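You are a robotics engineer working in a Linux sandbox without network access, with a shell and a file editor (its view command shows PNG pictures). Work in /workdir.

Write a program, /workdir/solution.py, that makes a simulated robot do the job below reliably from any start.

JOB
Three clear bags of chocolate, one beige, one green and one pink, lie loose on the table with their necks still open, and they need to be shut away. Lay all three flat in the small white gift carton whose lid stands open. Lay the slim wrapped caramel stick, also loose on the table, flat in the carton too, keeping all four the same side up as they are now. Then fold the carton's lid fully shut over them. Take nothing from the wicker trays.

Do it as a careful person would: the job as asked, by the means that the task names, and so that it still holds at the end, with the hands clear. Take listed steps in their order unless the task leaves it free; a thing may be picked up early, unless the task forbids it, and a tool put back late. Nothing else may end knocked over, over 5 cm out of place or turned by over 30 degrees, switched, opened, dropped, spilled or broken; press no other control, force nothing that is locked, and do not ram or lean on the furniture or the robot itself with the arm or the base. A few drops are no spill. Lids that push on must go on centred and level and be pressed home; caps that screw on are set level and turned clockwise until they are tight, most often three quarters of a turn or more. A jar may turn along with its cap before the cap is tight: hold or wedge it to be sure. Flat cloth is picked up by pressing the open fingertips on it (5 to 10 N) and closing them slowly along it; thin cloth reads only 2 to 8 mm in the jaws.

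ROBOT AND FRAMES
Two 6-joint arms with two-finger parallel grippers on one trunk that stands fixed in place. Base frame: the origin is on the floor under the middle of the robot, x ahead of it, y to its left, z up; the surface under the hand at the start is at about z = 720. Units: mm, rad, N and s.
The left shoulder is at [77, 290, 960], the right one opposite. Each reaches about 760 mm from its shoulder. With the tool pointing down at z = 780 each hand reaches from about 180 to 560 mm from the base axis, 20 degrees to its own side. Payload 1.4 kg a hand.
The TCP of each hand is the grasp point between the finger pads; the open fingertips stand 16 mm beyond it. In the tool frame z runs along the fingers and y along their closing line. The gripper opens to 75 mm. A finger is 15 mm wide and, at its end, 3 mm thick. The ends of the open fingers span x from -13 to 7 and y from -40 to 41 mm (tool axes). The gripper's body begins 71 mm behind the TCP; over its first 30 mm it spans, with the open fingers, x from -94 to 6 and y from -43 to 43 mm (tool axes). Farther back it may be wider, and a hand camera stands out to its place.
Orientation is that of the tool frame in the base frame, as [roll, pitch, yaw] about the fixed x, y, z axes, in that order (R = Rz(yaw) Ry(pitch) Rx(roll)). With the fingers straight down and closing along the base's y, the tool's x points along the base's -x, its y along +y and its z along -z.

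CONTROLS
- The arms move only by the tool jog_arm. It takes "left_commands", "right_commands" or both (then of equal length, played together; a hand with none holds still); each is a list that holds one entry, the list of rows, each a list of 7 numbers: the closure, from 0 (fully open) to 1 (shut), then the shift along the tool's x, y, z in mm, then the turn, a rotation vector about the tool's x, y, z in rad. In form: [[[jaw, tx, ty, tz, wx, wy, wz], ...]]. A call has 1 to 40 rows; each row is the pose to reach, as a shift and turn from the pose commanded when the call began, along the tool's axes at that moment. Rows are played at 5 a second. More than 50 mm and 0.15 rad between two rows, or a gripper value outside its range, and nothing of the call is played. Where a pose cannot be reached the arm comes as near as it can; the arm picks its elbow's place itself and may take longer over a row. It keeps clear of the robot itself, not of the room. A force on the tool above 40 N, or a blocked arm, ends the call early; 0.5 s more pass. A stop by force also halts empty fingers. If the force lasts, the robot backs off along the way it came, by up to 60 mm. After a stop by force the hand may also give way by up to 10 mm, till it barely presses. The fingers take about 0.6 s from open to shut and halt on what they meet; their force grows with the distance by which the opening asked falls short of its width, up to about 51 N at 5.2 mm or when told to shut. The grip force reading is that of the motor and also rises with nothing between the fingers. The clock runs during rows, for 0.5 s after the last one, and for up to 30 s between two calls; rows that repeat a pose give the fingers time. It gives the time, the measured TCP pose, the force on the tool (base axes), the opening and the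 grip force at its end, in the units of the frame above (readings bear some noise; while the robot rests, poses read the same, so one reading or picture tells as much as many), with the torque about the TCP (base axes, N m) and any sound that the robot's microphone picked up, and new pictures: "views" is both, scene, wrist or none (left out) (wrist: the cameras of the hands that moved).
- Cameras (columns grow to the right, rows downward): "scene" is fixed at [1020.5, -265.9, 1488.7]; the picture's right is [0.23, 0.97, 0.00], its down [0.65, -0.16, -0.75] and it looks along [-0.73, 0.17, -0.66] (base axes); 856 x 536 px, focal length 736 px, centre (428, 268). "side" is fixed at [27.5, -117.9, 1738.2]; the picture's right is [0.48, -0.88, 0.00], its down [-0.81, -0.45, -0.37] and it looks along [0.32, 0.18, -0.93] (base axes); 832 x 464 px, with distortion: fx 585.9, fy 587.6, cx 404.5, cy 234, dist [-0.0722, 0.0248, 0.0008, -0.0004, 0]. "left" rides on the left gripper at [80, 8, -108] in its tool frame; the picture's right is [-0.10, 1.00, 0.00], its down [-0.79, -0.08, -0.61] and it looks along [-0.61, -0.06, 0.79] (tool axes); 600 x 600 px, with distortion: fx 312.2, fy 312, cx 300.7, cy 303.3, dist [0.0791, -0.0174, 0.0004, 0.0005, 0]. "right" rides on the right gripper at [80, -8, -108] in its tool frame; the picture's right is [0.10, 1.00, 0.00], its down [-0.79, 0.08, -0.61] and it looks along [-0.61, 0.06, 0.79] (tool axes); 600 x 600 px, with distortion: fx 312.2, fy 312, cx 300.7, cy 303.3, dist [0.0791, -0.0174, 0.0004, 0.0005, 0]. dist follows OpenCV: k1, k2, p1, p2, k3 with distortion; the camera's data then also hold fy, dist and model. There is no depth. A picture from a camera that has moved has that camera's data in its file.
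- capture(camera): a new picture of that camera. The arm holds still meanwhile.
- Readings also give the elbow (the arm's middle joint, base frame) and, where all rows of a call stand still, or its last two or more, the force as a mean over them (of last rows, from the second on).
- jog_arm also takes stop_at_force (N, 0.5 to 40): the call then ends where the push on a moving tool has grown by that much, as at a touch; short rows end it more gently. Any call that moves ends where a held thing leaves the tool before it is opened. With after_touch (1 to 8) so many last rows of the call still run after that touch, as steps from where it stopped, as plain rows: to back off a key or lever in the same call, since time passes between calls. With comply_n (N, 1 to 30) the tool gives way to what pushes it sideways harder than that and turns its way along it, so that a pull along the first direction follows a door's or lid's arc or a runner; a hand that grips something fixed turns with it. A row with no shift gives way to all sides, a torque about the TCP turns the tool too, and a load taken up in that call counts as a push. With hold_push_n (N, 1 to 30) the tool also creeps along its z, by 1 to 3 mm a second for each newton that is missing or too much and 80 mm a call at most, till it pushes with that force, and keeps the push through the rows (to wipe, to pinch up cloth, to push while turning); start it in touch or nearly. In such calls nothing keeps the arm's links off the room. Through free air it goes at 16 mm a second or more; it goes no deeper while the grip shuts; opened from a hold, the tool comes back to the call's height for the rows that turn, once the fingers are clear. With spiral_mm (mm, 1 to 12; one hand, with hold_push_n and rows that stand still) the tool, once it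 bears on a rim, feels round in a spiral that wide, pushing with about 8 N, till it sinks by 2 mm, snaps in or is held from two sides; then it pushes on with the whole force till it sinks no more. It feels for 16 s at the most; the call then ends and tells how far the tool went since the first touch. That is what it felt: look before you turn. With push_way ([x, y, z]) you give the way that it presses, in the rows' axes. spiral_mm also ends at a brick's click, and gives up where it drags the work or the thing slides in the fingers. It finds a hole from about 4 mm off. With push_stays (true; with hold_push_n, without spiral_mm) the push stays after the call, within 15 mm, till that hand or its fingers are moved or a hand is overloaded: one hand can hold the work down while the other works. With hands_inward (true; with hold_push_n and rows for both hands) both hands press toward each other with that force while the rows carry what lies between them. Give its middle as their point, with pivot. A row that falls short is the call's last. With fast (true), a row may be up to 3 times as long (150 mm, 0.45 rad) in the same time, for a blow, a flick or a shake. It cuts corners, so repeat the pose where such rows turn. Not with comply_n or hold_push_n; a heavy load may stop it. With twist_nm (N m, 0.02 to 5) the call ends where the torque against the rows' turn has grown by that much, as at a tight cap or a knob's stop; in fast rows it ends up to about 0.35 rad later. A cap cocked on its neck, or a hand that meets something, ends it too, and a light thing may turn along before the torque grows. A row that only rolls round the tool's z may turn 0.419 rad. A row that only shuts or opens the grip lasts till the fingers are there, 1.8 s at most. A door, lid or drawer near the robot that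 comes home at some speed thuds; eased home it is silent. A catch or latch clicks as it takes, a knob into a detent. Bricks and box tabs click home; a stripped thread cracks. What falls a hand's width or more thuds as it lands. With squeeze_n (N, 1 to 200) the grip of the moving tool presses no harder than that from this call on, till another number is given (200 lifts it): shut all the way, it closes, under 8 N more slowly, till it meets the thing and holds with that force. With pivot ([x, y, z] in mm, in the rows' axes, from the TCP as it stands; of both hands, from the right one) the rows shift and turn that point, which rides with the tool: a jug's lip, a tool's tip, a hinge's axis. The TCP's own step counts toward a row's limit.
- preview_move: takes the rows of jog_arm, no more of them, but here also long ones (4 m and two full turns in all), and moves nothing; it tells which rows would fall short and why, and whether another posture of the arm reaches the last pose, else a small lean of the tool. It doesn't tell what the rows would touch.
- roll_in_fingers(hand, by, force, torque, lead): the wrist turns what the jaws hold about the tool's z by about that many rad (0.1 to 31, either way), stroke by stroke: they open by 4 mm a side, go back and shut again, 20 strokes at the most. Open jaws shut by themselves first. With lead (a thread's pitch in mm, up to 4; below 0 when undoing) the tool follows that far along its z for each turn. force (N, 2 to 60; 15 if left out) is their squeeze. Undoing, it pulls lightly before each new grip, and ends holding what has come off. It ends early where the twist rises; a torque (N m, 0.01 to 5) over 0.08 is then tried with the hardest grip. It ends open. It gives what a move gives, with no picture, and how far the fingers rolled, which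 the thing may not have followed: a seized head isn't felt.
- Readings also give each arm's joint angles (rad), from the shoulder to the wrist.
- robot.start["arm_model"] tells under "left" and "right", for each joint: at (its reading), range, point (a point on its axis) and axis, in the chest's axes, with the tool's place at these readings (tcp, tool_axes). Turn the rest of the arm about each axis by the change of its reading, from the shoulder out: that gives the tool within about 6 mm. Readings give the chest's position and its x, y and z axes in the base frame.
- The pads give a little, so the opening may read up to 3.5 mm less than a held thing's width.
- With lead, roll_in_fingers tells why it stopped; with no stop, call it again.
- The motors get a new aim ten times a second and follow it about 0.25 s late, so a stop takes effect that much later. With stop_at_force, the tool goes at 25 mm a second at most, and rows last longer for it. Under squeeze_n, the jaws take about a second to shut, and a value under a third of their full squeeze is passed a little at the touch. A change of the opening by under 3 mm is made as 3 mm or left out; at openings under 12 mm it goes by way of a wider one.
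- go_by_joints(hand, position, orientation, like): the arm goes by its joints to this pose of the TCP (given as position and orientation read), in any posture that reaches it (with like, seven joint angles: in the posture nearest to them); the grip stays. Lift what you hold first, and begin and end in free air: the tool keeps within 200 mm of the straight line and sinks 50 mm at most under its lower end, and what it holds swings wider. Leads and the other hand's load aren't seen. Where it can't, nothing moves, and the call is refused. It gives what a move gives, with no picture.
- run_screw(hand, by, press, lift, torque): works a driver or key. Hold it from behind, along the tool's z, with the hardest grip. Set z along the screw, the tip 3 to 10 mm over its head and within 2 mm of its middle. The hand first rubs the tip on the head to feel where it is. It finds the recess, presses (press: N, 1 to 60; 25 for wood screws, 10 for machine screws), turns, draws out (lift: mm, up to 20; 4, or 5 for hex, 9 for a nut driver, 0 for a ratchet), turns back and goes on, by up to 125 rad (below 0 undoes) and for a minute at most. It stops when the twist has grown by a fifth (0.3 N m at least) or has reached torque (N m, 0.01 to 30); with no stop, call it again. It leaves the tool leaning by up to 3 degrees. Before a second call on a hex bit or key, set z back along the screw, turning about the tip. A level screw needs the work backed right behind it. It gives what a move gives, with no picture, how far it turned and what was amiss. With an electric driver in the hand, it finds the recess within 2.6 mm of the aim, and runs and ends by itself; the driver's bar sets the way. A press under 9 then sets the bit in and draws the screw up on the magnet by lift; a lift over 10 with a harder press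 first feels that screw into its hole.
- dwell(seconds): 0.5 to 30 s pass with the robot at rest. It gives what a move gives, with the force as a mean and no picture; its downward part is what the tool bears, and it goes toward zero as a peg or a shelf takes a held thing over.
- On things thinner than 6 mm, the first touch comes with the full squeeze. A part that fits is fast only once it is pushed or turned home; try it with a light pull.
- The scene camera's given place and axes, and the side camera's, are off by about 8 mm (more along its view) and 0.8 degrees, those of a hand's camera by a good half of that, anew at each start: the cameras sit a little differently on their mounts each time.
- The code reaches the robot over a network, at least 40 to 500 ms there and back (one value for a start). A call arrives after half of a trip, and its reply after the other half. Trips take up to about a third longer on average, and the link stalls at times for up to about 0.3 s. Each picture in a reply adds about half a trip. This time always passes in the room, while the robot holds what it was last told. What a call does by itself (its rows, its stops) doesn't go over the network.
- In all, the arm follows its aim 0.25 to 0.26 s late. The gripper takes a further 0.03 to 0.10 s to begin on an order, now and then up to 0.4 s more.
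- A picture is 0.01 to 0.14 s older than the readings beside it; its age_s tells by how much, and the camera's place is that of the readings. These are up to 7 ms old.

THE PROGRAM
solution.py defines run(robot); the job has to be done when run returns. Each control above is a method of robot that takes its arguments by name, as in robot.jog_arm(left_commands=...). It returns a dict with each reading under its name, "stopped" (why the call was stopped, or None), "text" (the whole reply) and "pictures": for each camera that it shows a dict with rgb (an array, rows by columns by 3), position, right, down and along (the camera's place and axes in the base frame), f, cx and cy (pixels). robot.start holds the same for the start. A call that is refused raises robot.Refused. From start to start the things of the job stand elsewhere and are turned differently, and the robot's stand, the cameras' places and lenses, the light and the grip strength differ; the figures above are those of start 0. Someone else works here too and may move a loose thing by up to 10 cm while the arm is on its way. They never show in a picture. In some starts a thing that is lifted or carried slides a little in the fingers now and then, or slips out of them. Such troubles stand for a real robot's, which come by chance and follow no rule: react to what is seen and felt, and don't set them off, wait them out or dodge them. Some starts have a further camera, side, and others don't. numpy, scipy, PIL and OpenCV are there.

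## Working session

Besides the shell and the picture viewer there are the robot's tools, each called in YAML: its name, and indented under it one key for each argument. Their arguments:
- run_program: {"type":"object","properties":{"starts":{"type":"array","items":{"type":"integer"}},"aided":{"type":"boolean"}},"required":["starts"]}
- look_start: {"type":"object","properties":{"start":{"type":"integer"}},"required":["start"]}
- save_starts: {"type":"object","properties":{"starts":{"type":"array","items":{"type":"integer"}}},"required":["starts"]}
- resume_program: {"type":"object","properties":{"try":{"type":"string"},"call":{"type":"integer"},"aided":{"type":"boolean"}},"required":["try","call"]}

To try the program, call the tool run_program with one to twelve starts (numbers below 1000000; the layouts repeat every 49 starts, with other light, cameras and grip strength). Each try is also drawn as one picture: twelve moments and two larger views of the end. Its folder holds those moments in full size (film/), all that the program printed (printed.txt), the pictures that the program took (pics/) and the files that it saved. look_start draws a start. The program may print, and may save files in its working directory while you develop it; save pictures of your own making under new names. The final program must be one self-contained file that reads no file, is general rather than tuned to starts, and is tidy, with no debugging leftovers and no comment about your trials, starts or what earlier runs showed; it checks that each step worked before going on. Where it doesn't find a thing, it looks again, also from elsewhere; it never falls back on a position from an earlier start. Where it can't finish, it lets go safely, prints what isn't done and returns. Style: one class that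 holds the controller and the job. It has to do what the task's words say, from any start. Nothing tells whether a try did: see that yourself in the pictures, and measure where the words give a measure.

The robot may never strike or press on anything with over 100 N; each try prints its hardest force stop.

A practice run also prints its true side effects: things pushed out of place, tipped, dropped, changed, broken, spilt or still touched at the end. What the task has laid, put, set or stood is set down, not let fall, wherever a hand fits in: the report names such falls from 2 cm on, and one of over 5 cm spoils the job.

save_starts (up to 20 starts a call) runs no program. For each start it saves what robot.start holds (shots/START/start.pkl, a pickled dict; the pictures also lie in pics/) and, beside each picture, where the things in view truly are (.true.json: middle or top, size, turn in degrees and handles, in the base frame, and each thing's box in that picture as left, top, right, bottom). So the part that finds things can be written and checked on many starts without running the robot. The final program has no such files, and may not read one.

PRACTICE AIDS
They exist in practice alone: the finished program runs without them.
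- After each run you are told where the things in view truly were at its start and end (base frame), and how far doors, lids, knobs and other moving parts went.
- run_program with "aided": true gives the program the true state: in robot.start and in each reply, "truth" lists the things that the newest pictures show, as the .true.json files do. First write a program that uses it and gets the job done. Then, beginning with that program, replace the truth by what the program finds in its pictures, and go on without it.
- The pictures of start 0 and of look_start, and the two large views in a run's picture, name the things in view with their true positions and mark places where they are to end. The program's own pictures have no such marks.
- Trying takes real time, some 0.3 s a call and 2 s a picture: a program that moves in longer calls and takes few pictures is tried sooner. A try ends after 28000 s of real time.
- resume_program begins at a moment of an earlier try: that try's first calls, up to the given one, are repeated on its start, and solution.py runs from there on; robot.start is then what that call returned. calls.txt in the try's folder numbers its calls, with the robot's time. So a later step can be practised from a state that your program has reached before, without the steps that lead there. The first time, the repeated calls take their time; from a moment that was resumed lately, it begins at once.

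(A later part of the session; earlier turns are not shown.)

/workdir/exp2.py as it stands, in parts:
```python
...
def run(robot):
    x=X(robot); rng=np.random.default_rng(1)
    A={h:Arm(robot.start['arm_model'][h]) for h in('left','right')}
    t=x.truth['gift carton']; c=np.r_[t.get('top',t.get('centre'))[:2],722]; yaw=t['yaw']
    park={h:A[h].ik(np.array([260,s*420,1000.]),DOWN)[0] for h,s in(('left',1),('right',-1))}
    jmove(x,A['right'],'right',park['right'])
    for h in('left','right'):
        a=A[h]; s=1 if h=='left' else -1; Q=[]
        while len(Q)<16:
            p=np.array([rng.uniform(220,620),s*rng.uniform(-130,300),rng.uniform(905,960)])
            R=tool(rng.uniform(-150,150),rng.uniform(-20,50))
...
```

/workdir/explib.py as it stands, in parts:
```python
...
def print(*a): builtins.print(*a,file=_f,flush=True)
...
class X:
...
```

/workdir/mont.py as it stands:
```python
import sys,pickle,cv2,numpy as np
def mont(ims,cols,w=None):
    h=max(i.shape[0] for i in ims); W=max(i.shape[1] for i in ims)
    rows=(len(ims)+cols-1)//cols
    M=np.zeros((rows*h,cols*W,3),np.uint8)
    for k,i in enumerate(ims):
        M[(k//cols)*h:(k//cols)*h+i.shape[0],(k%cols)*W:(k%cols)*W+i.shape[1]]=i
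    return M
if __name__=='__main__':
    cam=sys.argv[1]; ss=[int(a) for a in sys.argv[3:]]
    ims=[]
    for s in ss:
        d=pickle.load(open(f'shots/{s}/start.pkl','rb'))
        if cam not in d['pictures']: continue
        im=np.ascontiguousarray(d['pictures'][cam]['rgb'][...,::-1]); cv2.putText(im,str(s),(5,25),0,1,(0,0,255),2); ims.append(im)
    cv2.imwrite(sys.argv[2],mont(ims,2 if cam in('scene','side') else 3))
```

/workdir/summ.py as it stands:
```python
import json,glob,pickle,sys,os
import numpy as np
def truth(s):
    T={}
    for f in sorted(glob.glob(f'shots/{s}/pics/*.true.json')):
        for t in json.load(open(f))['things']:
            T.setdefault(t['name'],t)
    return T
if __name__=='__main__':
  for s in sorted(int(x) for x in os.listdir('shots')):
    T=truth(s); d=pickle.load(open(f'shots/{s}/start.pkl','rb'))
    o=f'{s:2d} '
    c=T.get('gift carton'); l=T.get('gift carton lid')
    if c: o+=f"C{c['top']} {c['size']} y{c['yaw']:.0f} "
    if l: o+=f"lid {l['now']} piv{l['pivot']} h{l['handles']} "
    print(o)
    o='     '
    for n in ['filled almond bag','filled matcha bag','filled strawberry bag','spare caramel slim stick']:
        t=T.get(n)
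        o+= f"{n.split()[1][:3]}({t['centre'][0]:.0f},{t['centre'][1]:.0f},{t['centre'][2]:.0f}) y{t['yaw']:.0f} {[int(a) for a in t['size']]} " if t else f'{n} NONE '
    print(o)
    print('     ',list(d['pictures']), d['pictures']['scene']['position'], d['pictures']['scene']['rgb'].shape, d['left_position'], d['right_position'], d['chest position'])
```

```bash
cd /workdir; ls -la runs/005*/log.pkl; for s in 1 2; do echo == $s; sed -n '/^ik/,$p' runs/005_start$s/out.txt | cut -c1-130 | sed 's/ w 0.*//' | paste -sd' ' | sed 's/ t=/\nt=/g' | tr -s ' '; done; for s in 0 4; do sed -n '/^ik/,$p' runs/005_start$s/out.txt | cut -c1-250 | head -8; done; python3 - <<'E'
import cv2,glob
from mont import mont
ims=[]
for s,c in((1,'left'),(2,'right')):
    fs=sorted(glob.glob(f'runs/005_start{s}/pics/*scene.png'))[-7:]
    fs=[fs[i] for i in(0,2,3,6)]
    ims+=[cv2.imread(f)[40:440,300:700] for f in fs]+[cv2.resize(cv2.imread(f.replace('scene',c)),(400,400),interpolation=cv2.INTER_AREA) for f in fs]
cv2.imwrite('v/a.png',mont(ims,4))
E
```

```text
-rw-r--r-- 1 agent agent 9398627 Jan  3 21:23 runs/005_start0/log.pkl
-rw-r--r-- 1 agent agent 8378393 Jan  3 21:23 runs/005_start1/log.pkl
-rw-r--r-- 1 agent agent 9006339 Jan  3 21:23 runs/005_start2/log.pkl
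-rw-r--r-- 1 agent agent 9169449 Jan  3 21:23 runs/005_start4/log.pkl
== 1
ik 0.0025616269915476296
t=116.0 left at [549.9 72. 858.7] err [4.05 0.6 7.42] [-0.48 -0.76 0. ] F [4.0, -1.7, 2.1]
t=117.0 left at [544.4 72.4 849.4] err [2.61 1.59 5.53] [-0.27 -0.24 -0.21] F [-8.3, 5.2, -0.7] resid [-1.45 1. -1.88] [ 0.22 0.52 -0.21]
t=119.2 left at [513.7 75. 844.3] err [ 1.59 1.83 -5.41] [-0. 0.36 -0.08] F [5.2, -2.2, -1.5] ANG 120 113.8 [453.0, 75.0, 759.0]
t=121.0 left at [491.1 75.7 852.5] err [ 0.18 1.42 -6. ] [0.22 0.58 0.02] F [5.7, -2.3, 0.5] ANG 105 101.6 [453.0, 76.0, 759.0]
t=123.0 left at [468.6 76.1 856.6] err [ 0.43 0.62 -4.9 ] [0.22 0.58 0.02] F [3.0, -0.8, -0.6] ANG 90 90.2 [453.0, 76.0, 759.0]
t=125.0 left at [438.9 77.3 851.3] err [ 0.78 0.25 -4.89] [0.22 0.7 0.02] F [4.3, -2.1, 0.5] ANG 70 73.9 [453.0, 76.0, 759.0]
t=127.3 left at [411.3 80. 836.1] err [-0.38 1.56 -4.81] [0.22 0.7 0.02] F [3.6, -2.1, -0.6] ANG 50 56.0 [453.0, 76.0, 759.0]
t=129.0 left at [396.5 80. 820.4] err [ 0.31 0.75 -3.58] [0.22 0.7 0.02] F [3.1, -2.1, -1.2] ANG 35 40.1 [453.0, 76.0, 759.0]
t=130.6 left at [389.7 79.3 810.9] err [ 1.17 -0.35 0.21] [-0.18 0.2 -0.1 ] F [1.6, -0.9, 0.1] ANG 25 31.5 [453.0, 76.0, 759.0]
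t=132.4 left at [385.2 78.7 802.5] err [ 1.91 -1.22 6.22] [-0.57 -0.41 -0.1 ] F [0.3, 1.2, 2.6] ANG 15 24.8 [453.0, 76.0, 759.0]
t=133.8 left at [383. 78.8 793.4] err [ 1.37 -1.21 4.62] [-0.46 -0.19 -0.11] F [0.7, 1.4, 2.0] ANG 10 17.9 [453.0, 76.0, 759.0]
t=135.2 left at [382.7 78.5 786.2] err [ 2.07 -1.56 5.03] [-0.46 -0.3 -0.11] F [3.2, 0.1, 1.7] ANG 5 12.7 [453.0, 76.0, 759.0]
t=136.8 left at [382.1 78.6 780.9] err [ 1.75 -1.48 4.33] [-0.51 -0.18 -0.13] F [0.7, 0.5, 1.8] ANG 2 8.7 [453.0, 76.0, 759.0]
t=138.2 left at [381.9 78.9 777.9] err [ 1.61 -1.18 4.4 ] [-0.46 -0.24 -0.11] F [1.3, 0.2, 2.5] ANG 0 6.4 [453.0, 76.0, 759.0]
t=139.8 left at [381.6 79.1 773.6] err [ 1.19 -0.97 4.7 ] [-0.46 -0.19 -0.11] F [0.9, 0.8, 2.0] ANG -3 3.0 [453.0, 76.0, 759.0]
t=141.2 left at [381.9 78.7 769.8] err [ 1.13 -1.36 5.5 ] [-0.35 -0.19 -0.06] F [0.4, 0.9, 1.9] ['heard: thud'] ANG -6 -0.0 [453.0, 75.0, 759.0]
t=142.8 left at [379.4 82.4 878.7] err [-1.37 2.34 -5.6 ] [ 0.33 0.75 -0.05] F [-3.6, 3.6, -2.7]
== 2
ik 0.012374975820955578
t=115.5 right at [431.7 -91.3 858.7] err [-0.24 2.46 5.92] [ 0.62 -0.44 -0.27] F [4.7, 2.0, 1.9]
t=116.4 right at [431.5 -94. 852.8] err [-0.69 2.23 5.94] [ 0.89 -0.58 -0.37] F [3.9, 2.2, 1.8] resid [-0.44 -0.24 0.02] [ 0.27 -0.14 -0.1 ]
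t=118.8 right at [438.1 -63. 856.3] err [ 0.29 -2.5 5.09] [ 0.26 -0.2 0.3 ] F [-6.1, -5.4, -0.8] ANG 120 118.4 [452.0, 8.0, 759.0]
t=120.5 right at [442. -41.9 864. ] err [ 0.51 -2.31 4. ] [ 0.25 -0.25 0.3 ] F [-5.9, -5.4, -0.6] ANG 105 112.9 [454.0, 17.0, 759.0]
t=122.5 right at [445.7 -20.6 871.2] err [ 0.25 -3.44 8.2 ] [ 0.26 -0.2 0.19] F [-3.1, -3.4, 1.2] ANG 90 101.2 [454.0, 17.0, 759.0]
t=123.6 right at [448.1 -12.5 873.1] err [ -2.58 -24.98 15.41] [ 0.78 -0.87 -0.1 ] F [3.5, 2.6, 3.5] ANG 70 96.7 [454.0, 17.0, 759.0]
t=125.0 right at [447.5 -7.8 872.3] err [ -7.77 -46.34 29.89] [ 0.89 -1.18 -0.22] F [-1.5, -3.4, 3.2] ANG 50 94.2 [454.0, 17.0, 759.0]
t=126.1 right at [447. -2.1 858.1] err [-10.97 -55.93 32.63] [ 0.52 -1. 0.01] F [-2.2, -2.0, 1.7] ANG 35 84.0 [454.0, 17.0, 759.0]
t=127.6 right at [448.7 4.5 842.2] err [-10.6 -56.88 30.01] [ 0.77 -1.27 0.07] F [-0.9, -1.3, 1.3] ANG 25 73.8 [454.0, 17.0, 759.0]
t=129.0 right at [448.2 5.8 834.2] err [-12.01 -60.75 36.42] [ 0.54 -0.89 0.19] F [-0.4, -0.9, 1.6] ANG 15 70.0 [454.0, 17.0, 759.0]
t=130.3 right at [447.7 8.2 827.7] err [-12.8 -59.98 37.42] [ 0.49 -0.88 0.19] F [-0.7, -0.9, 1.7] ANG 10 66.1 [454.0, 17.0, 759.0]
t=131.6 right at [448.5 10.5 818.6] err [-12.17 -58.67 35.93] [ 0.54 -0.89 0.19] F [0.8, -0.3, 0.3] ANG 5 61.0 [454.0, 17.0, 759.0]
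t=133.2 right at [446.6 8.8 804.9] err [-14.12 -60.65 26.83] [-0.09 -0.19 0.08] F [3.5, 3.9, -2.5] ANG 2 52.5 [454.0, 17.0, 759.0]
t=134.5 right at [446. 9. 800.8] err [-14.73 -60.5 25.8 ] [-0.19 -0.06 0.08] F [3.5, 2.9, -0.6] ANG 0 50.6 [454.0, 17.0, 759.0]
t=136.1 right at [446.4 9. 796.7] err [-14.31 -60.38 26.31] [-0.09 -0.19 0.08] F [2.9, 2.5, -0.5] ANG -3 48.4 [454.0, 17.0, 759.0]
t=137.4 right at [445.9 8.4 791.5] err [-14.75 -60.62 25.7 ] [-0.09 -0.19 0.08] F [4.5, 3.0, 0.4] ANG -6 45.5 [454.0, 17.0, 759.0]
t=138.8 right at [444.8 8.8 840.3] err [-15.85 -60.22 -45.5 ] [ 0.77 -1.27 0.3 ] F [-2.0, -1.6, 0.6]
ik 53.676972377336874
t=103.1 left at [407.3 -75.3 910. ] err [-1.45  0.33 57.22] [-10.07  -8.88  -0.19] F [-2.5, 2.3, 0.5] w 0.0 38.9
t=104.0 left at [406.3 -73.9 905.1] err [ -3.9    2.07 109.54] [-19.63 -17.13  -0.44] F [0.0, -1.5, 1.2] w 0.0 38.6
    resid [-2.45  1.73 52.32] [-9.55 -8.25 -0.27]
t=107.0 left at [370.8 -32.4 933.7] err [-17.15  16.61  82.49] [-18.76 -16.66  -0.03] F [2.6, -3.3, 0.4] w 0.0 39.4
   ANG 120 120.1 [361.0, -15.0, 759.0]
t=108.6 left at [356.3 -14.6 933.3] err [-18.58  17.69  73.3 ] [-18.7  -16.65   0.09] F [2.9, -4.1, 0.4] w 0.0 38.8
   ANG 105 120.1 [361.0, -15.0, 759.0]
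ik 0.0001436620720902394
t=115.9 right at [167.7  -4.7 871.7] err [ 0.46  1.62 18.92] [ 0.63  0.02 -0.01] F [0.0, -1.4, 1.8] w 0.0 42.4
t=116.8 right at [167.7  -4.7 871.8] err [ 0.92  3.23 37.94] [ 1.26  0.05 -0.02] F [0.2, -1.5, 1.4] w 0.0 41.8
    resid [ 0.46  1.62 19.02] [ 0.63  0.02 -0.01]
t=119.2 right at [199.8  -4.4 885.6] err [-1.22  1.33 34.39] [ 0.8  -0.09 -0.18] F [-2.5, -2.7, -0.1] w 0.0 42.2
   ANG 120 120.1 [245.0, -5.0, 759.0]
t=120.9 right at [221.4  -4.4 895.1] err [-0.84  0.96 35.1 ] [ 0.8  -0.21 -0.18] F [-2.8, -2.4, -0.9] w 0.0 42.0
   ANG 105 120.1 [245.0, -5.0, 759.0]
```

View /workdir/v/a.png

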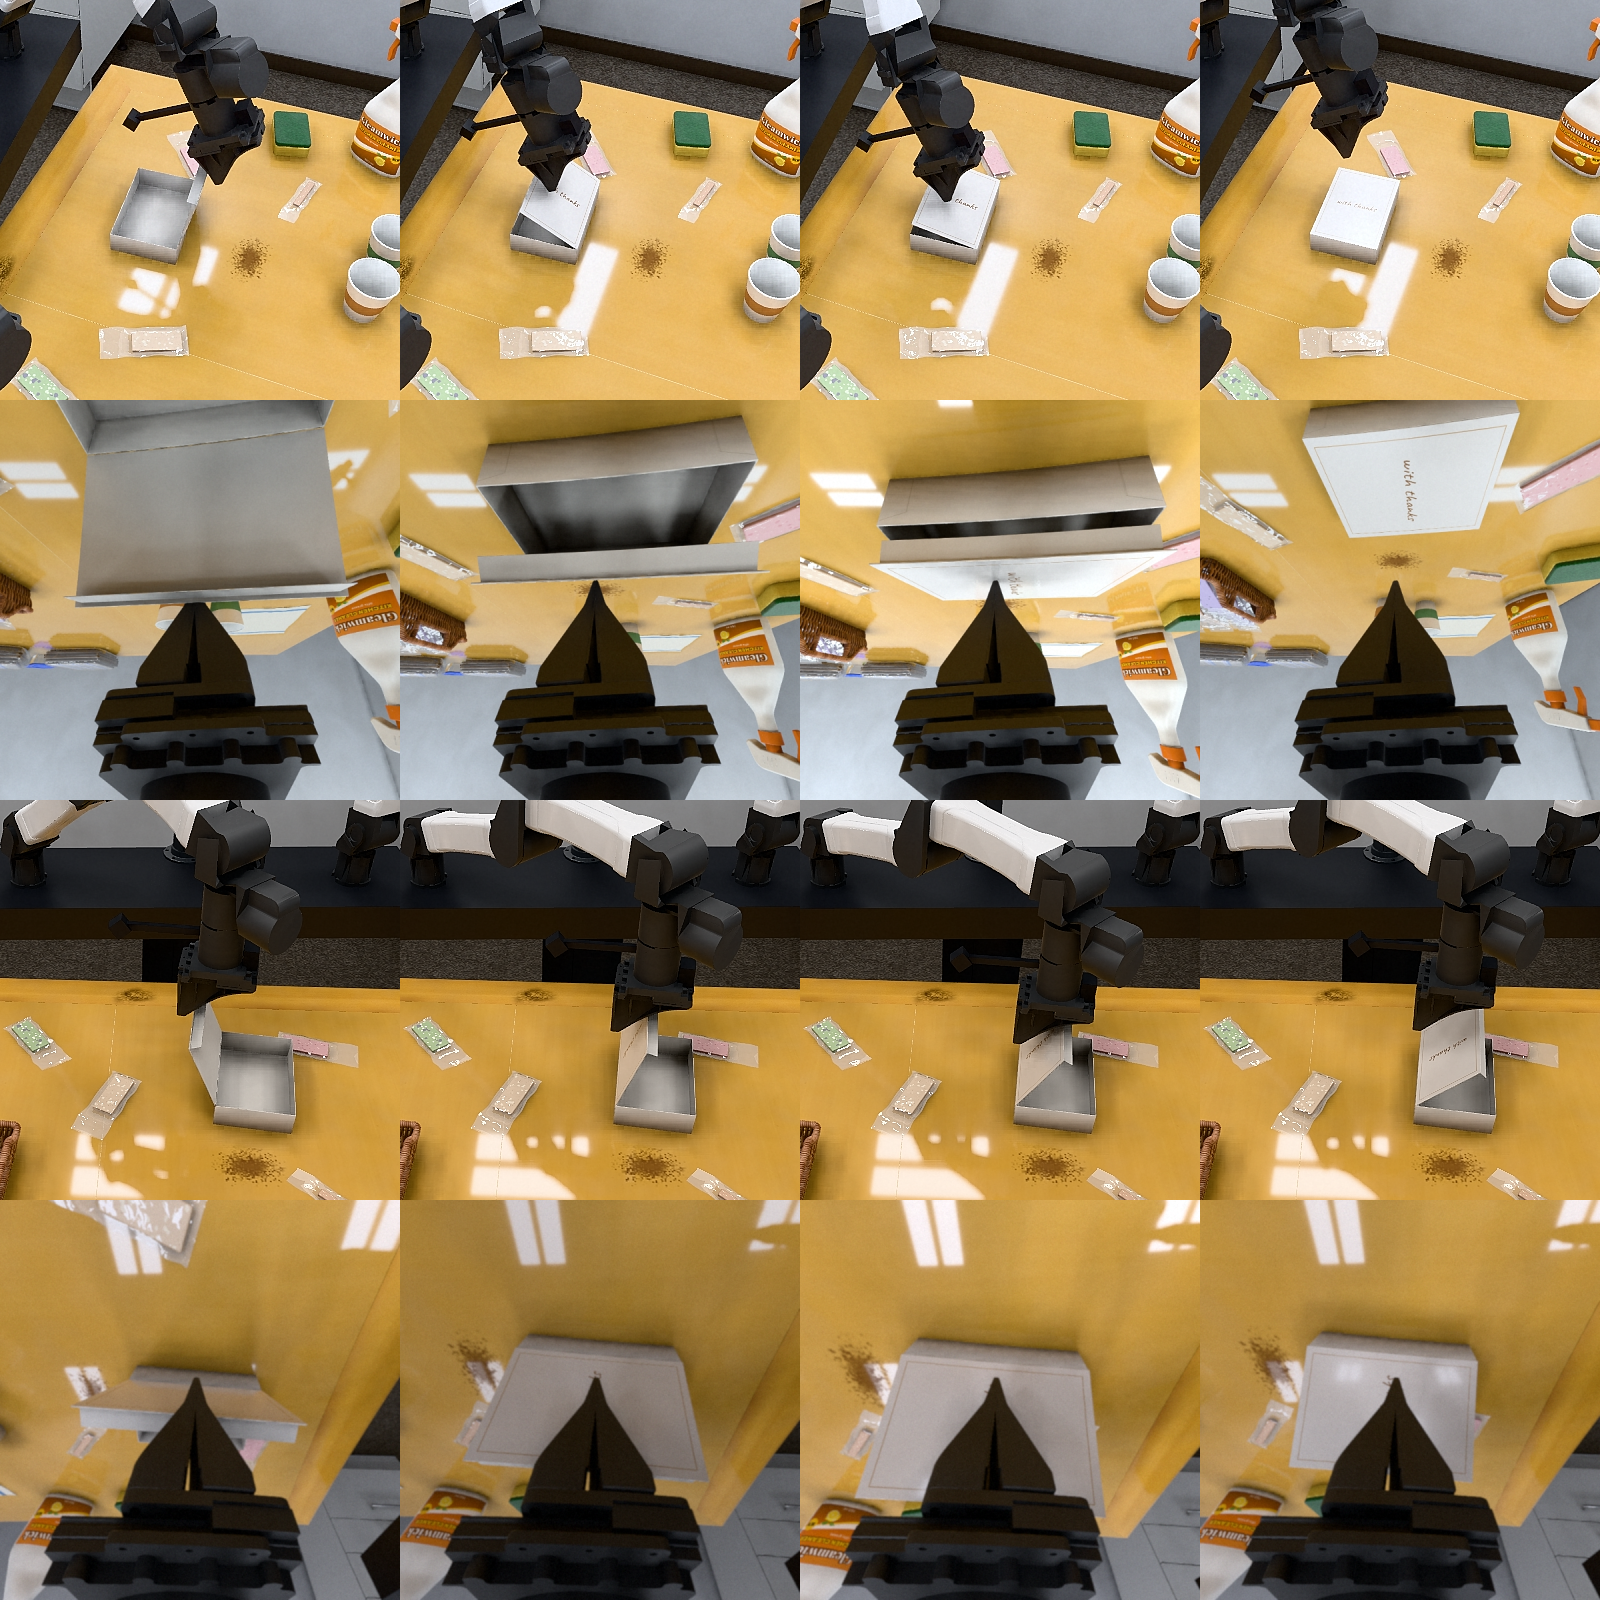

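```bash
cd /workdir; cat > vis.py <<'E'
import numpy as np, cv2, pickle
from scipy.spatial.transform import Rotation as Rot
from scipy.optimize import least_squares
np.set_printoptions(precision=2,suppress=True,linewidth=170)
def rv(v): return cv2.Rodrigues(np.asarray(v,float))[0]
def logm(R): return Rot.from_matrix(R).as_rotvec()
def load(path):
    L=pickle.load(open(path,'rb'))
    for r in L:
        for p in r['pictures'].values():
            if p['rgb'].ndim<3: p['rgb']=cv2.imdecode(p['rgb'],1)[...,::-1].copy()
    return L
class View:
    def __init__(s,p):
        s.rgb=p['rgb']; s.p=np.array(p['position'],float); u,_,v=np.linalg.svd(np.array([p['right'],p['down'],p['along']]).T); s.R=u@v
        s.f=np.array([p['f'],p.get('fy',p['f'])]); s.c=np.array([p['cx'],p['cy']])-.5; s.d=np.array(p.get('dist',np.zeros(5)))
        l=np.log(cv2.GaussianBlur(s.rgb.astype(np.float32),(0,0),.8)+12)
        s.feat=np.dstack([l.mean(2),(l[...,0]+l[...,1])/2-l[...,2],l[...,0]-l[...,1]])
    def proj(s,P,pose=None):
        p,R=pose or (s.p,s.R)
        v=(P-p)@R; z=np.maximum(v[...,2],1); x=np.clip(v[...,0]/z,-1.6,1.6); y=np.clip(v[...,1]/z,-1.6,1.6); r=np.minimum(x*x+y*y,2.6); k1,k2,p1,p2,k3=s.d
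        g=1+r*(k1+r*(k2+r*k3))
        return np.stack([x*g+2*p1*x*y+p2*(r+2*x*x),y*g+p1*(r+2*y*y)+2*p2*x*y],-1)*s.f+s.c
    def sample(s,im,uv):
        sh=uv.shape[:-1]; m=uv.reshape(-1,sh[-1],2).astype(np.float32)
        return cv2.remap(im,m,None,cv2.INTER_LINEAR,borderMode=cv2.BORDER_REPLICATE).reshape(sh+im.shape[2:])
DIM=np.array([54,79,38.5,110,17,2,2,np.radians(120.1)])
def carton(dim=DIM):
    a,b,H,L,F,ins,fl,ang=dim
    c=lambda z:np.array([[a,b,z],[a,-b,z],[-a,-b,z],[-a,b,z]])
    lo,hi,f=c(0),c(H),c(fl); d=np.array([-np.cos(ang),0,np.sin(ang)]); n=np.array([-np.sin(ang),0,-np.cos(ang)])
    lid=np.array([hi[0],hi[1],hi[1]+L*d,hi[0]+L*d]); y=np.array([0,ins,0])
    f0,f1=lid[3]-ins*d-y,lid[2]-ins*d+y
    flap=np.array([f0,f1,f1+F*n,f0+F*n])
    faces=[np.array([lo[i],lo[i-1],hi[i-1],hi[i]]) for i in range(4)]+[f,lid,flap]
    E=[(hi[i],hi[i-1]) for i in range(4)]+[(lo[i],lo[i-1]) for i in range(4)]+[(lo[i],hi[i]) for i in range(4)]+[(lid[1],lid[2]),(lid[2],lid[3]),(lid[3],lid[0]),(flap[2],flap[3])]
    N=[14,20,14,20]*2+[4]*4+[14,20,14,20]
    P=np.vstack([A+(B-A)*((np.arange(n)+.5)/n)[:,None] for (A,B),n in zip(E,N)]); T=np.vstack([np.tile((B-A)/np.linalg.norm(B-A),(n,1)) for (A,B),n in zip(E,N)])
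    return P,T,faces,np.repeat(np.arange(len(N)),N)
def visible(P,eye,faces):
    ok=np.ones(len(P),bool); D=eye-P; D/=np.linalg.norm(D,axis=1)[:,None]
    for f in faces:
        e1,e2=f[1]-f[0],f[3]-f[0]; n=np.cross(e1,e2); t=((f[0]-P)@n)/(D@n+1e-9); X=P+t[:,None]*D-f[0]
        u,v=X@e1/(e1@e1),X@e2/(e2@e2)
        ok&=~((t>.5)&(u>0)&(u<1)&(v>0)&(v<1))
    return ok
def edges(v,pose,P,T,W):
    uv=v.proj(P,pose); t=v.proj(P+T,pose)-uv; t/=np.linalg.norm(t,axis=1)[:,None]+1e-9; n=t[:,::-1]*[1,-1]
    k=np.arange(-W-1,W+1.01,.5); G=uv[:,None]+k[None,:,None]*n[:,None]
    F=sum(v.sample(v.feat,G+j*t[:,None]) for j in(-2,-1,0,1,2))/5
    g=np.linalg.norm(F[:,2:]-F[:,:-2],axis=2); dark=v.sample(v.dark,G)[:,1:-1]>0
    g[dark]=0; h,w=v.rgb.shape[:2]; g[(uv[:,0]<3)|(uv[:,0]>w-4)|(uv[:,1]<3)|(uv[:,1]>h-4)]=0
    return uv,n,k[1:-1],g
def fit(v,pose,dim=DIM,coarse=True):
    """pose: camera in carton frame"""
    v.dark=cv2.dilate((cv2.GaussianBlur(v.rgb,(0,0),1).max(2)<62).astype(np.uint8),np.ones((7,7)))
    P,T,faces,ids=carton(dim)
    if coarse:
        gx=cv2.Sobel(v.feat,-1,1,0)/8; gy=cv2.Sobel(v.feat,-1,0,1)/8; maps=[]
        for k in range(8):
            c,s=np.cos(k*np.pi/8),np.sin(k*np.pi/8)
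            m=np.linalg.norm(c*gx+s*gy,axis=2)-1.5*np.linalg.norm(-s*gx+c*gy,axis=2); m=np.clip(m/.06,0,1)*(v.dark==0)
            maps.append(np.pad(cv2.GaussianBlur(m,(0,0),2),200))
        maps=np.array(maps); ok=visible(P,pose[0],faces); best=(-1,)
        for roll in np.radians([-6,-4,-2,0,2,4,6]):
          for sc in(.96,1,1.04):
            ps=(pose[0]*sc,pose[1]@rv([0,0,roll])); uv=v.proj(P[ok],ps); t=v.proj(P[ok]+T[ok],ps)-uv
            k=np.round(np.arctan2(-t[:,0],t[:,1])/np.pi*8).astype(int)%8; S=np.zeros((121,121))
            for (x,y),kk in zip(np.round(uv).astype(int)+200,k):
                if 70<x<930 and 70<y<maps.shape[1]-70: S+=maps[kk,y-60:y+61,x-60:x+61]
            j=np.unravel_index(S.argmax(),S.shape)
            if S.max()>best[0]: best=(S.max(),ps,uv+[j[1]-60,j[0]-60])
        _,ps,tg=best; ins=(abs(tg-300)<300).all(1)
        x=least_squares(lambda x:np.r_[(v.proj(P[ok],(ps[0]+x[:3],ps[1]@rv(x[3:])))-tg)[ins].ravel(),x[:3]*3],np.zeros(6)).x
        pose=(ps[0]+x[:3],ps[1]@rv(x[3:]))
    for W in(10,7,5,3,2):
        ok=visible(P,pose[0],faces); uv,n,k,g=edges(v,pose,P[ok],T[ok],W)
        j=(g*np.exp(-.5*(k/W)**2)).argmax(1); gm=g[np.arange(len(j)),j]; w=np.clip((gm-.01)/.04,0,1)*(abs(k[j])<W); tg=uv+k[j,None]*n
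        ps=pose; r=least_squares(lambda x:w*((v.proj(P[ok],(ps[0]+x[:3],ps[1]@rv(x[3:]/200)))-tg)*n).sum(1),np.zeros(6),loss='cauchy',f_scale=W/4)
        pose=(ps[0]+r.x[:3],ps[1]@rv(r.x[3:]/200))
    good=(w>.3)&(abs(r.fun)<w*1.0)
    return pose,dict(idx=np.flatnonzero(ok),tg=tg,n=n,w=w,good=good,seen=(g.max(1)>0).sum(),cov=np.linalg.pinv(r.jac.T@r.jac))
E
cat > an1.py <<'E'
from vis import *
from mont import mont
from summ import truth
import sys
out=[];ims=[]
for s in [0,1,2,4]:
    L=load(f'runs/005_start{s}/log.pkl'); t=truth(s)['gift carton']; c=np.r_[t['top'][:2],720]; Rc=rv([0,0,np.radians(t['yaw'])])
    if len(sys.argv)>1:
        print({l[:260] for r in L[35:37] for l in r['text'].split('\n') if not l.startswith(('left_','right_','clock','chest')) and 'allow' not in l})
    for i,r in enumerate(L[1:35]):
        for h in('left','right'):
            if h not in r['pictures']: continue
            v=View(r['pictures'][h]); pose,m=fit(v,(Rc.T@(v.p-c),Rc.T@v.R))
            out.append(dict(s=s,h=h,pose=pose,m=m,v={k:x for k,x in r['pictures'][h].items() if k!='rgb'},r={k:x for k,x in r.items() if k!='pictures'},c=c,Rc=Rc,read=(v.p,v.R),model=L[0]['arm_model'][h]))
            im=v.rgb[...,::-1].copy(); P=carton()[0][m['idx']]
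            for u,g in zip(v.proj(P,pose),m['good']): cv2.circle(im,tuple(np.round(u).astype(int).tolist()),2,(0,160,0) if g else (0,0,255),-1)
            cv2.putText(im,f"{s} {i} {m['good'].sum()}/{m['seen']}",(5,25),0,.8,(255,0,0),2); ims.append(im[:400])
pickle.dump(out,open('fits.pkl','wb'))
print([round(o['m']['good'].sum()/o['m']['seen']*100) for o in out])
cv2.imwrite('v/a.png',mont(ims[3::14][:9],3))
E
time python3 an1.py t
```

```text
{"left hand out of reach, approached as far as the arm can: row 1 (row 1: the arm can't take that pose from this posture; short by 27.0 mm and 0.105 rad)"}
set()
set()
{"right hand out of reach, approached as far as the arm can: row 1 (row 1: the arm would meet the robot's body; short by 19.0 mm and 0.017 rad)"}
[84, 72, 83, 77, 81, 80, 86, 74, 80, 88, 89, 80, 83, 89, 90, 91, 49, 87, 71, 70, 61, 85, 56, 62, 88, 90, 68, 76, 89, 90, 80, 86, 92, 72, 84, 83, 85, 85, 69, 82, 80, 90, 80, 90, 82, 71, 79, 86, 97, 77, 80, 82, 81, 85, 73, 82, 84, 80, 79, 84, 73, 90, 75, 82, 81, 79, 87, 84, 81, 89, 80, 86, 78, 81, 72, 78, 75, 74, 89, 91, 93, 98, 86, 77, 95, 91, 85, 96, 85, 91, 91, 85, 88, 82, 83, 84, 69, 63, 65, 74, 62, 92, 99, 92, 73, 88, 88, 76, 87, 82, 85, 82, 64, 66, 88, 76, 92, 72, 71, 69, 79, 78, 85, 93, 80, 77, 81, 95]
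real	0m37.896s
user	0m33.539s
sys	0m4.500s
```

View /workdir/v/a.png

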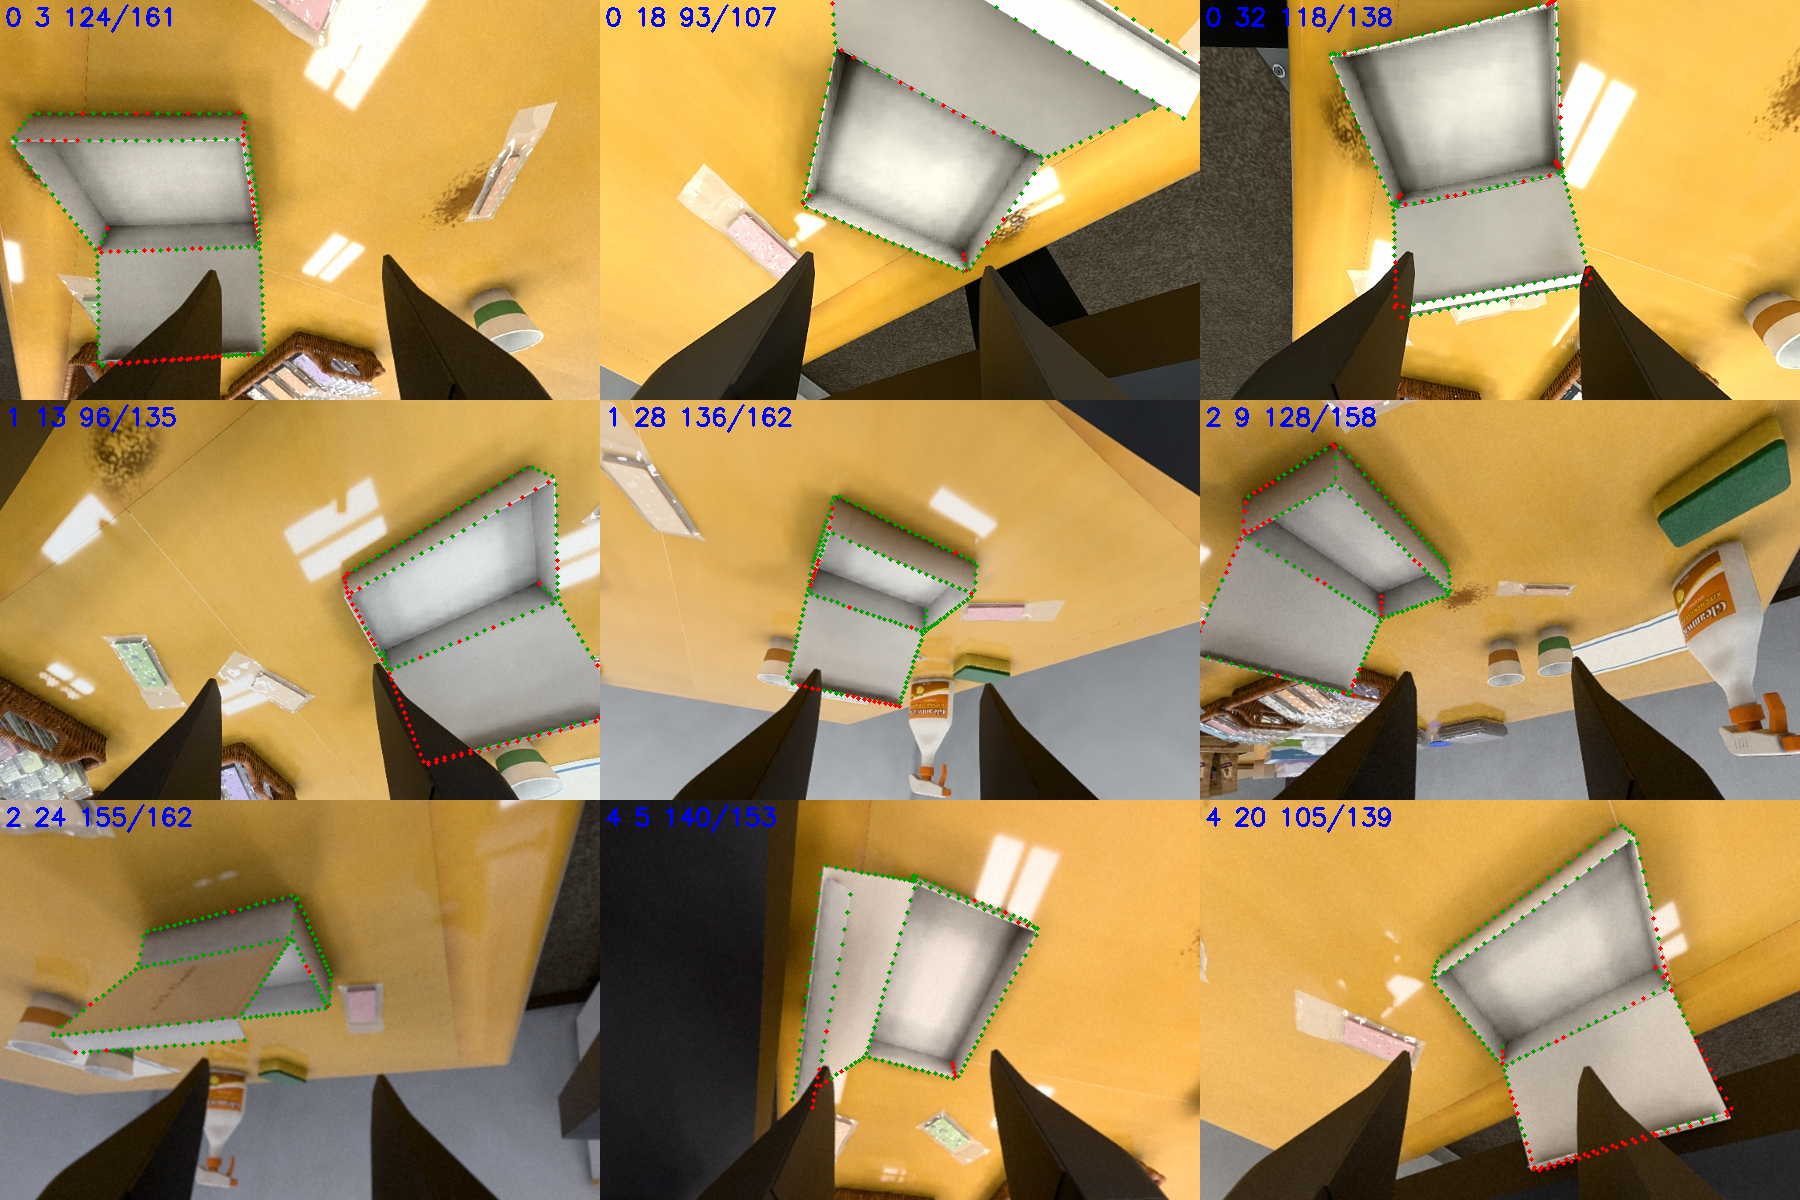

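```bash
cd /workdir; cat > an2.py <<'E'
from vis import *
import vis
O=pickle.load(open('fits.pkl','rb'))
V=[View({**o['v'],'rgb':np.zeros((2,2,3),np.uint8)}) for o in O]
dim=DIM.copy(); free=[1,2,3,4,5,7]
for it in range(6):
    A=np.zeros((6,6));b=np.zeros(6);res=[]
    P0=carton(dim)[0]; Ps=[]
    for j in free:
        d=dim.copy(); d[j]+=1e-3; Ps.append(carton(d)[0])
    for o,v in zip(O,V):
        m=o['m'];ps=o['pose']
        f=lambda P,x=np.zeros(6):m['w']*((v.proj(P[m['idx']],(ps[0]+x[:3],ps[1]@rv(x[3:]/200)))-m['tg'])*m['n']).sum(1)
        r=f(P0); w=1/np.sqrt(1+(r/.7)**2)
        Jp=np.array([(f(P0,e*1e-3)-r)/1e-3*w for e in np.eye(6)]).T; Jd=np.array([(f(P)-r)/1e-3*w for P in Ps]).T
        pi=np.linalg.pinv(Jp); x=-pi@(r*w); o['pose']=(ps[0]+x[:3],ps[1]@rv(x[3:]/200)); Jd-=Jp@(pi@Jd); A+=Jd.T@Jd; b+=Jd.T@(r*w); res+=list(r[m['w']>.5])
    dim[free]-=np.linalg.solve(A,b)
print(dim,np.degrees(dim[7]),np.median(np.abs(res)))
E
python3 an2.py; cat > an3.py <<'E'
from vis import *
O=pickle.load(open('fits.pkl','rb'))
for o in O[:16]+O[80:96]:
    p=o['Rc']@o['pose'][0]+o['c']; R=o['Rc']@o['pose'][1]; h=o['h']
    tp=np.array(o['r'][h+'_position']); dR=R@o['read'][1].T; Rt=Rot.from_euler('xyz',o['r'][h+'_orientation']).as_matrix()
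    print(o['s'],h,np.array(o['r'][h+'_joint angles'])[[0,1,3,4,5,6]],'tcp',(p+dR@(tp-o['read'][0])-tp).round(1),'rot',np.degrees(logm(dR)).round(1),'tool',np.degrees(Rt.T@logm(dR)).round(1))
E
python3 an3.py
```

```text
[ 54.    79.11  37.92 109.59  16.75   2.25   2.     2.1 ] 120.11445450291504 0.28136713052333034
0 left [ 0.37  0.51  1.33  1.23  0.93 -1.45] tcp [-4.4 -8.   1.7] rot [ 0.5 -3.7 -1.9] tool [-1.6  1.5  3.6]
0 left [ 0.85  0.07  1.98  0.96  1.33 -1.06] tcp [  0.2 -10.3  -3.4] rot [ 0.2 -2.  -2.5] tool [-1.1  0.9  2.9]
0 left [ 0.58  0.39  1.5   1.14  1.48 -0.73] tcp [-4.  -2.8 -0.6] rot [-1.1 -2.7 -2.5] tool [-2.  -1.7  2.8]
0 left [ 0.41  0.19  1.87  0.8   1.46 -0.34] tcp [-0.  -8.   0.4] rot [ 1.3 -1.8 -2.3] tool [-1.4 -0.4  2.8]
0 left [ 0.98  0.33  1.54  1.22  1.56 -0.06] tcp [ 5.7 -7.9 -4. ] rot [-0.2 -0.1 -2.7] tool [ 0.2 -0.2  2.7]
0 left [ 0.63 -0.02  2.03  0.8   1.68  0.31] tcp [ 3.7 -5.7 -1.6] rot [ 0.7 -0.9 -2.7] tool [ 0.1 -0.7  2.8]
0 left [0.84 0.52 1.33 1.21 1.61 0.33] tcp [ 15.  -15.7  -7.7] rot [ 2.9  1.7 -2.3] tool [-1.4  2.9  2.5]
0 left [0.82 0.01 1.92 0.87 1.71 0.38] tcp [ 2.  -3.4 -4.7] rot [-0.3 -1.5 -2.8] tool [ 0.7 -1.4  2.7]
0 left [0.6  0.24 1.71 1.04 1.67 0.58] tcp [ 3.9 -4.  -2.7] rot [ 0.2 -0.9 -2.7] tool [ 0.3 -0.9  2.6]
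0 left [0.94 0.11 1.98 0.89 1.94 1.13] tcp [ 3.5 -1.5 -3.1] rot [-0.  -0.8 -2.3] tool [ 1.1 -0.8  2. ]
0 left [0.38 0.22 1.81 1.18 1.38 1.19] tcp [ 4.5  0.  -5.1] rot [-1.  -1.4 -2.8] tool [ 1.1 -0.3  3.1]
0 left [0.88 0.14 1.75 1.19 1.91 1.36] tcp [  4.5 -12.2  -3.1] rot [ 1.8 -0.1 -0.4] tool [-1.3 -0.9  0.9]
0 left [0.89 0.61 1.08 1.42 1.77 1.51] tcp [ 3.5  1.  -6.1] rot [-0.4 -0.8 -2.3] tool [ 1.2 -0.4  2.1]
0 left [0.82 0.37 1.67 1.12 1.68 1.6 ] tcp [ 3.6 -1.9 -3.8] rot [-0.2 -0.4 -2.5] tool [ 0.7 -0.2  2.5]
0 left [0.88 0.29 1.68 1.2  1.77 1.74] tcp [ 3.7 -2.1 -3.6] rot [-0.3 -0.4 -2. ] tool [ 0.8 -0.   1.9]
0 left [0.37 0.4  1.64 1.01 1.31 1.87] tcp [-3.9  1.8 -6.2] rot [-0.5 -2.6 -1.9] tool [2.  0.3 2.6]
2 right [ 0.49  0.52  1.26  1.41  1.45 -1.89] tcp [-5.1  5.4 -8.1] rot [-0.9 -1.1 -1.6] tool [0.3 1.4 1.6]
2 right [ 0.76  0.5   1.37  1.28  1.54 -1.38] tcp [-3.7  5.3 -8.5] rot [-0.6 -1.3 -1.4] tool [0.8 1.2 1.4]
2 right [ 0.68  0.49  1.43  1.19  1.38 -1.34] tcp [-3.5  6.3 -8. ] rot [-0.8 -0.9 -1.1] tool [0.7 1.1 1. ]
2 right [ 0.82  0.74  0.95  1.37  1.51 -0.77] tcp [ -3.3   6.8 -10.8] rot [-0.6 -1.8 -1.6] tool [1.9 0.6 1.4]
2 right [ 0.45 -0.09  2.22  0.56  1.17 -0.7 ] tcp [-1.6  8.   0.1] rot [-0.9 -0.9 -1.2] tool [1.6 0.5 0.4]
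2 right [ 0.83 -0.11  2.12  0.7   1.42 -0.3 ] tcp [ 2.4  6.3 -1.3] rot [-0.4 -0.8 -1. ] tool [1.2 0.  0.5]
2 right [ 0.73  0.29  1.61  0.94  1.49 -0.24] tcp [-0.2 11.1 -6.8] rot [-0.6 -1.6 -1. ] tool [ 1.9 -0.4  0.5]
2 right [ 0.68 -0.11  2.35  0.23  1.38 -0.23] tcp [-0.1  7.3  0.2] rot [-0.3 -0.7 -1. ] tool [ 1.3 -0.1  0.2]
2 right [0.6  0.19 1.74 0.72 1.61 0.07] tcp [ 2.5 12.  -3.8] rot [-0.4 -1.4 -0.9] tool [ 1.4 -1.1  0.3]
2 right [0.86 0.37 1.59 0.67 1.85 0.46] tcp [ 4.9  7.6 -4.6] rot [ 0.  -1.2 -1.7] tool [ 1.2 -1.2  1.3]
2 right [ 0.9  -0.44  2.44  0.41  2.05  0.47] tcp [5.2 7.8 2.9] rot [ 0.2 -1.4 -1. ] tool [ 0.8 -1.4  0.5]
2 right [1.25 0.12 1.93 0.62 2.05 0.73] tcp [ 8.6  7.6 -7.8] rot [ 0.8 -2.  -1.7] tool [ 1.  -2.1  1.3]
2 right [ 0.96 -0.1   2.07  0.91  2.05  1.05] tcp [ 6.7  9.8 -4. ] rot [-0.3 -2.5 -1.1] tool [ 0.5 -2.5  1. ]
2 right [1.31 0.43 1.66 1.02 2.36 1.52] tcp [ 12.8   5.8 -10.5] rot [ 0.5 -3.5 -1.8] tool [ 0.3 -3.3  2.2]
2 right [0.98 0.45 1.42 1.25 2.03 1.55] tcp [ 8.6  5.  -4.2] rot [-0.5 -2.  -1.4] tool [-0.  -2.   1.5]
2 right [0.7  0.56 1.2  1.38 1.59 1.93] tcp [ 8.2 -1.5 -8.1] rot [-1.1 -1.1 -1.4] tool [-0.6 -1.4  1.4]
```

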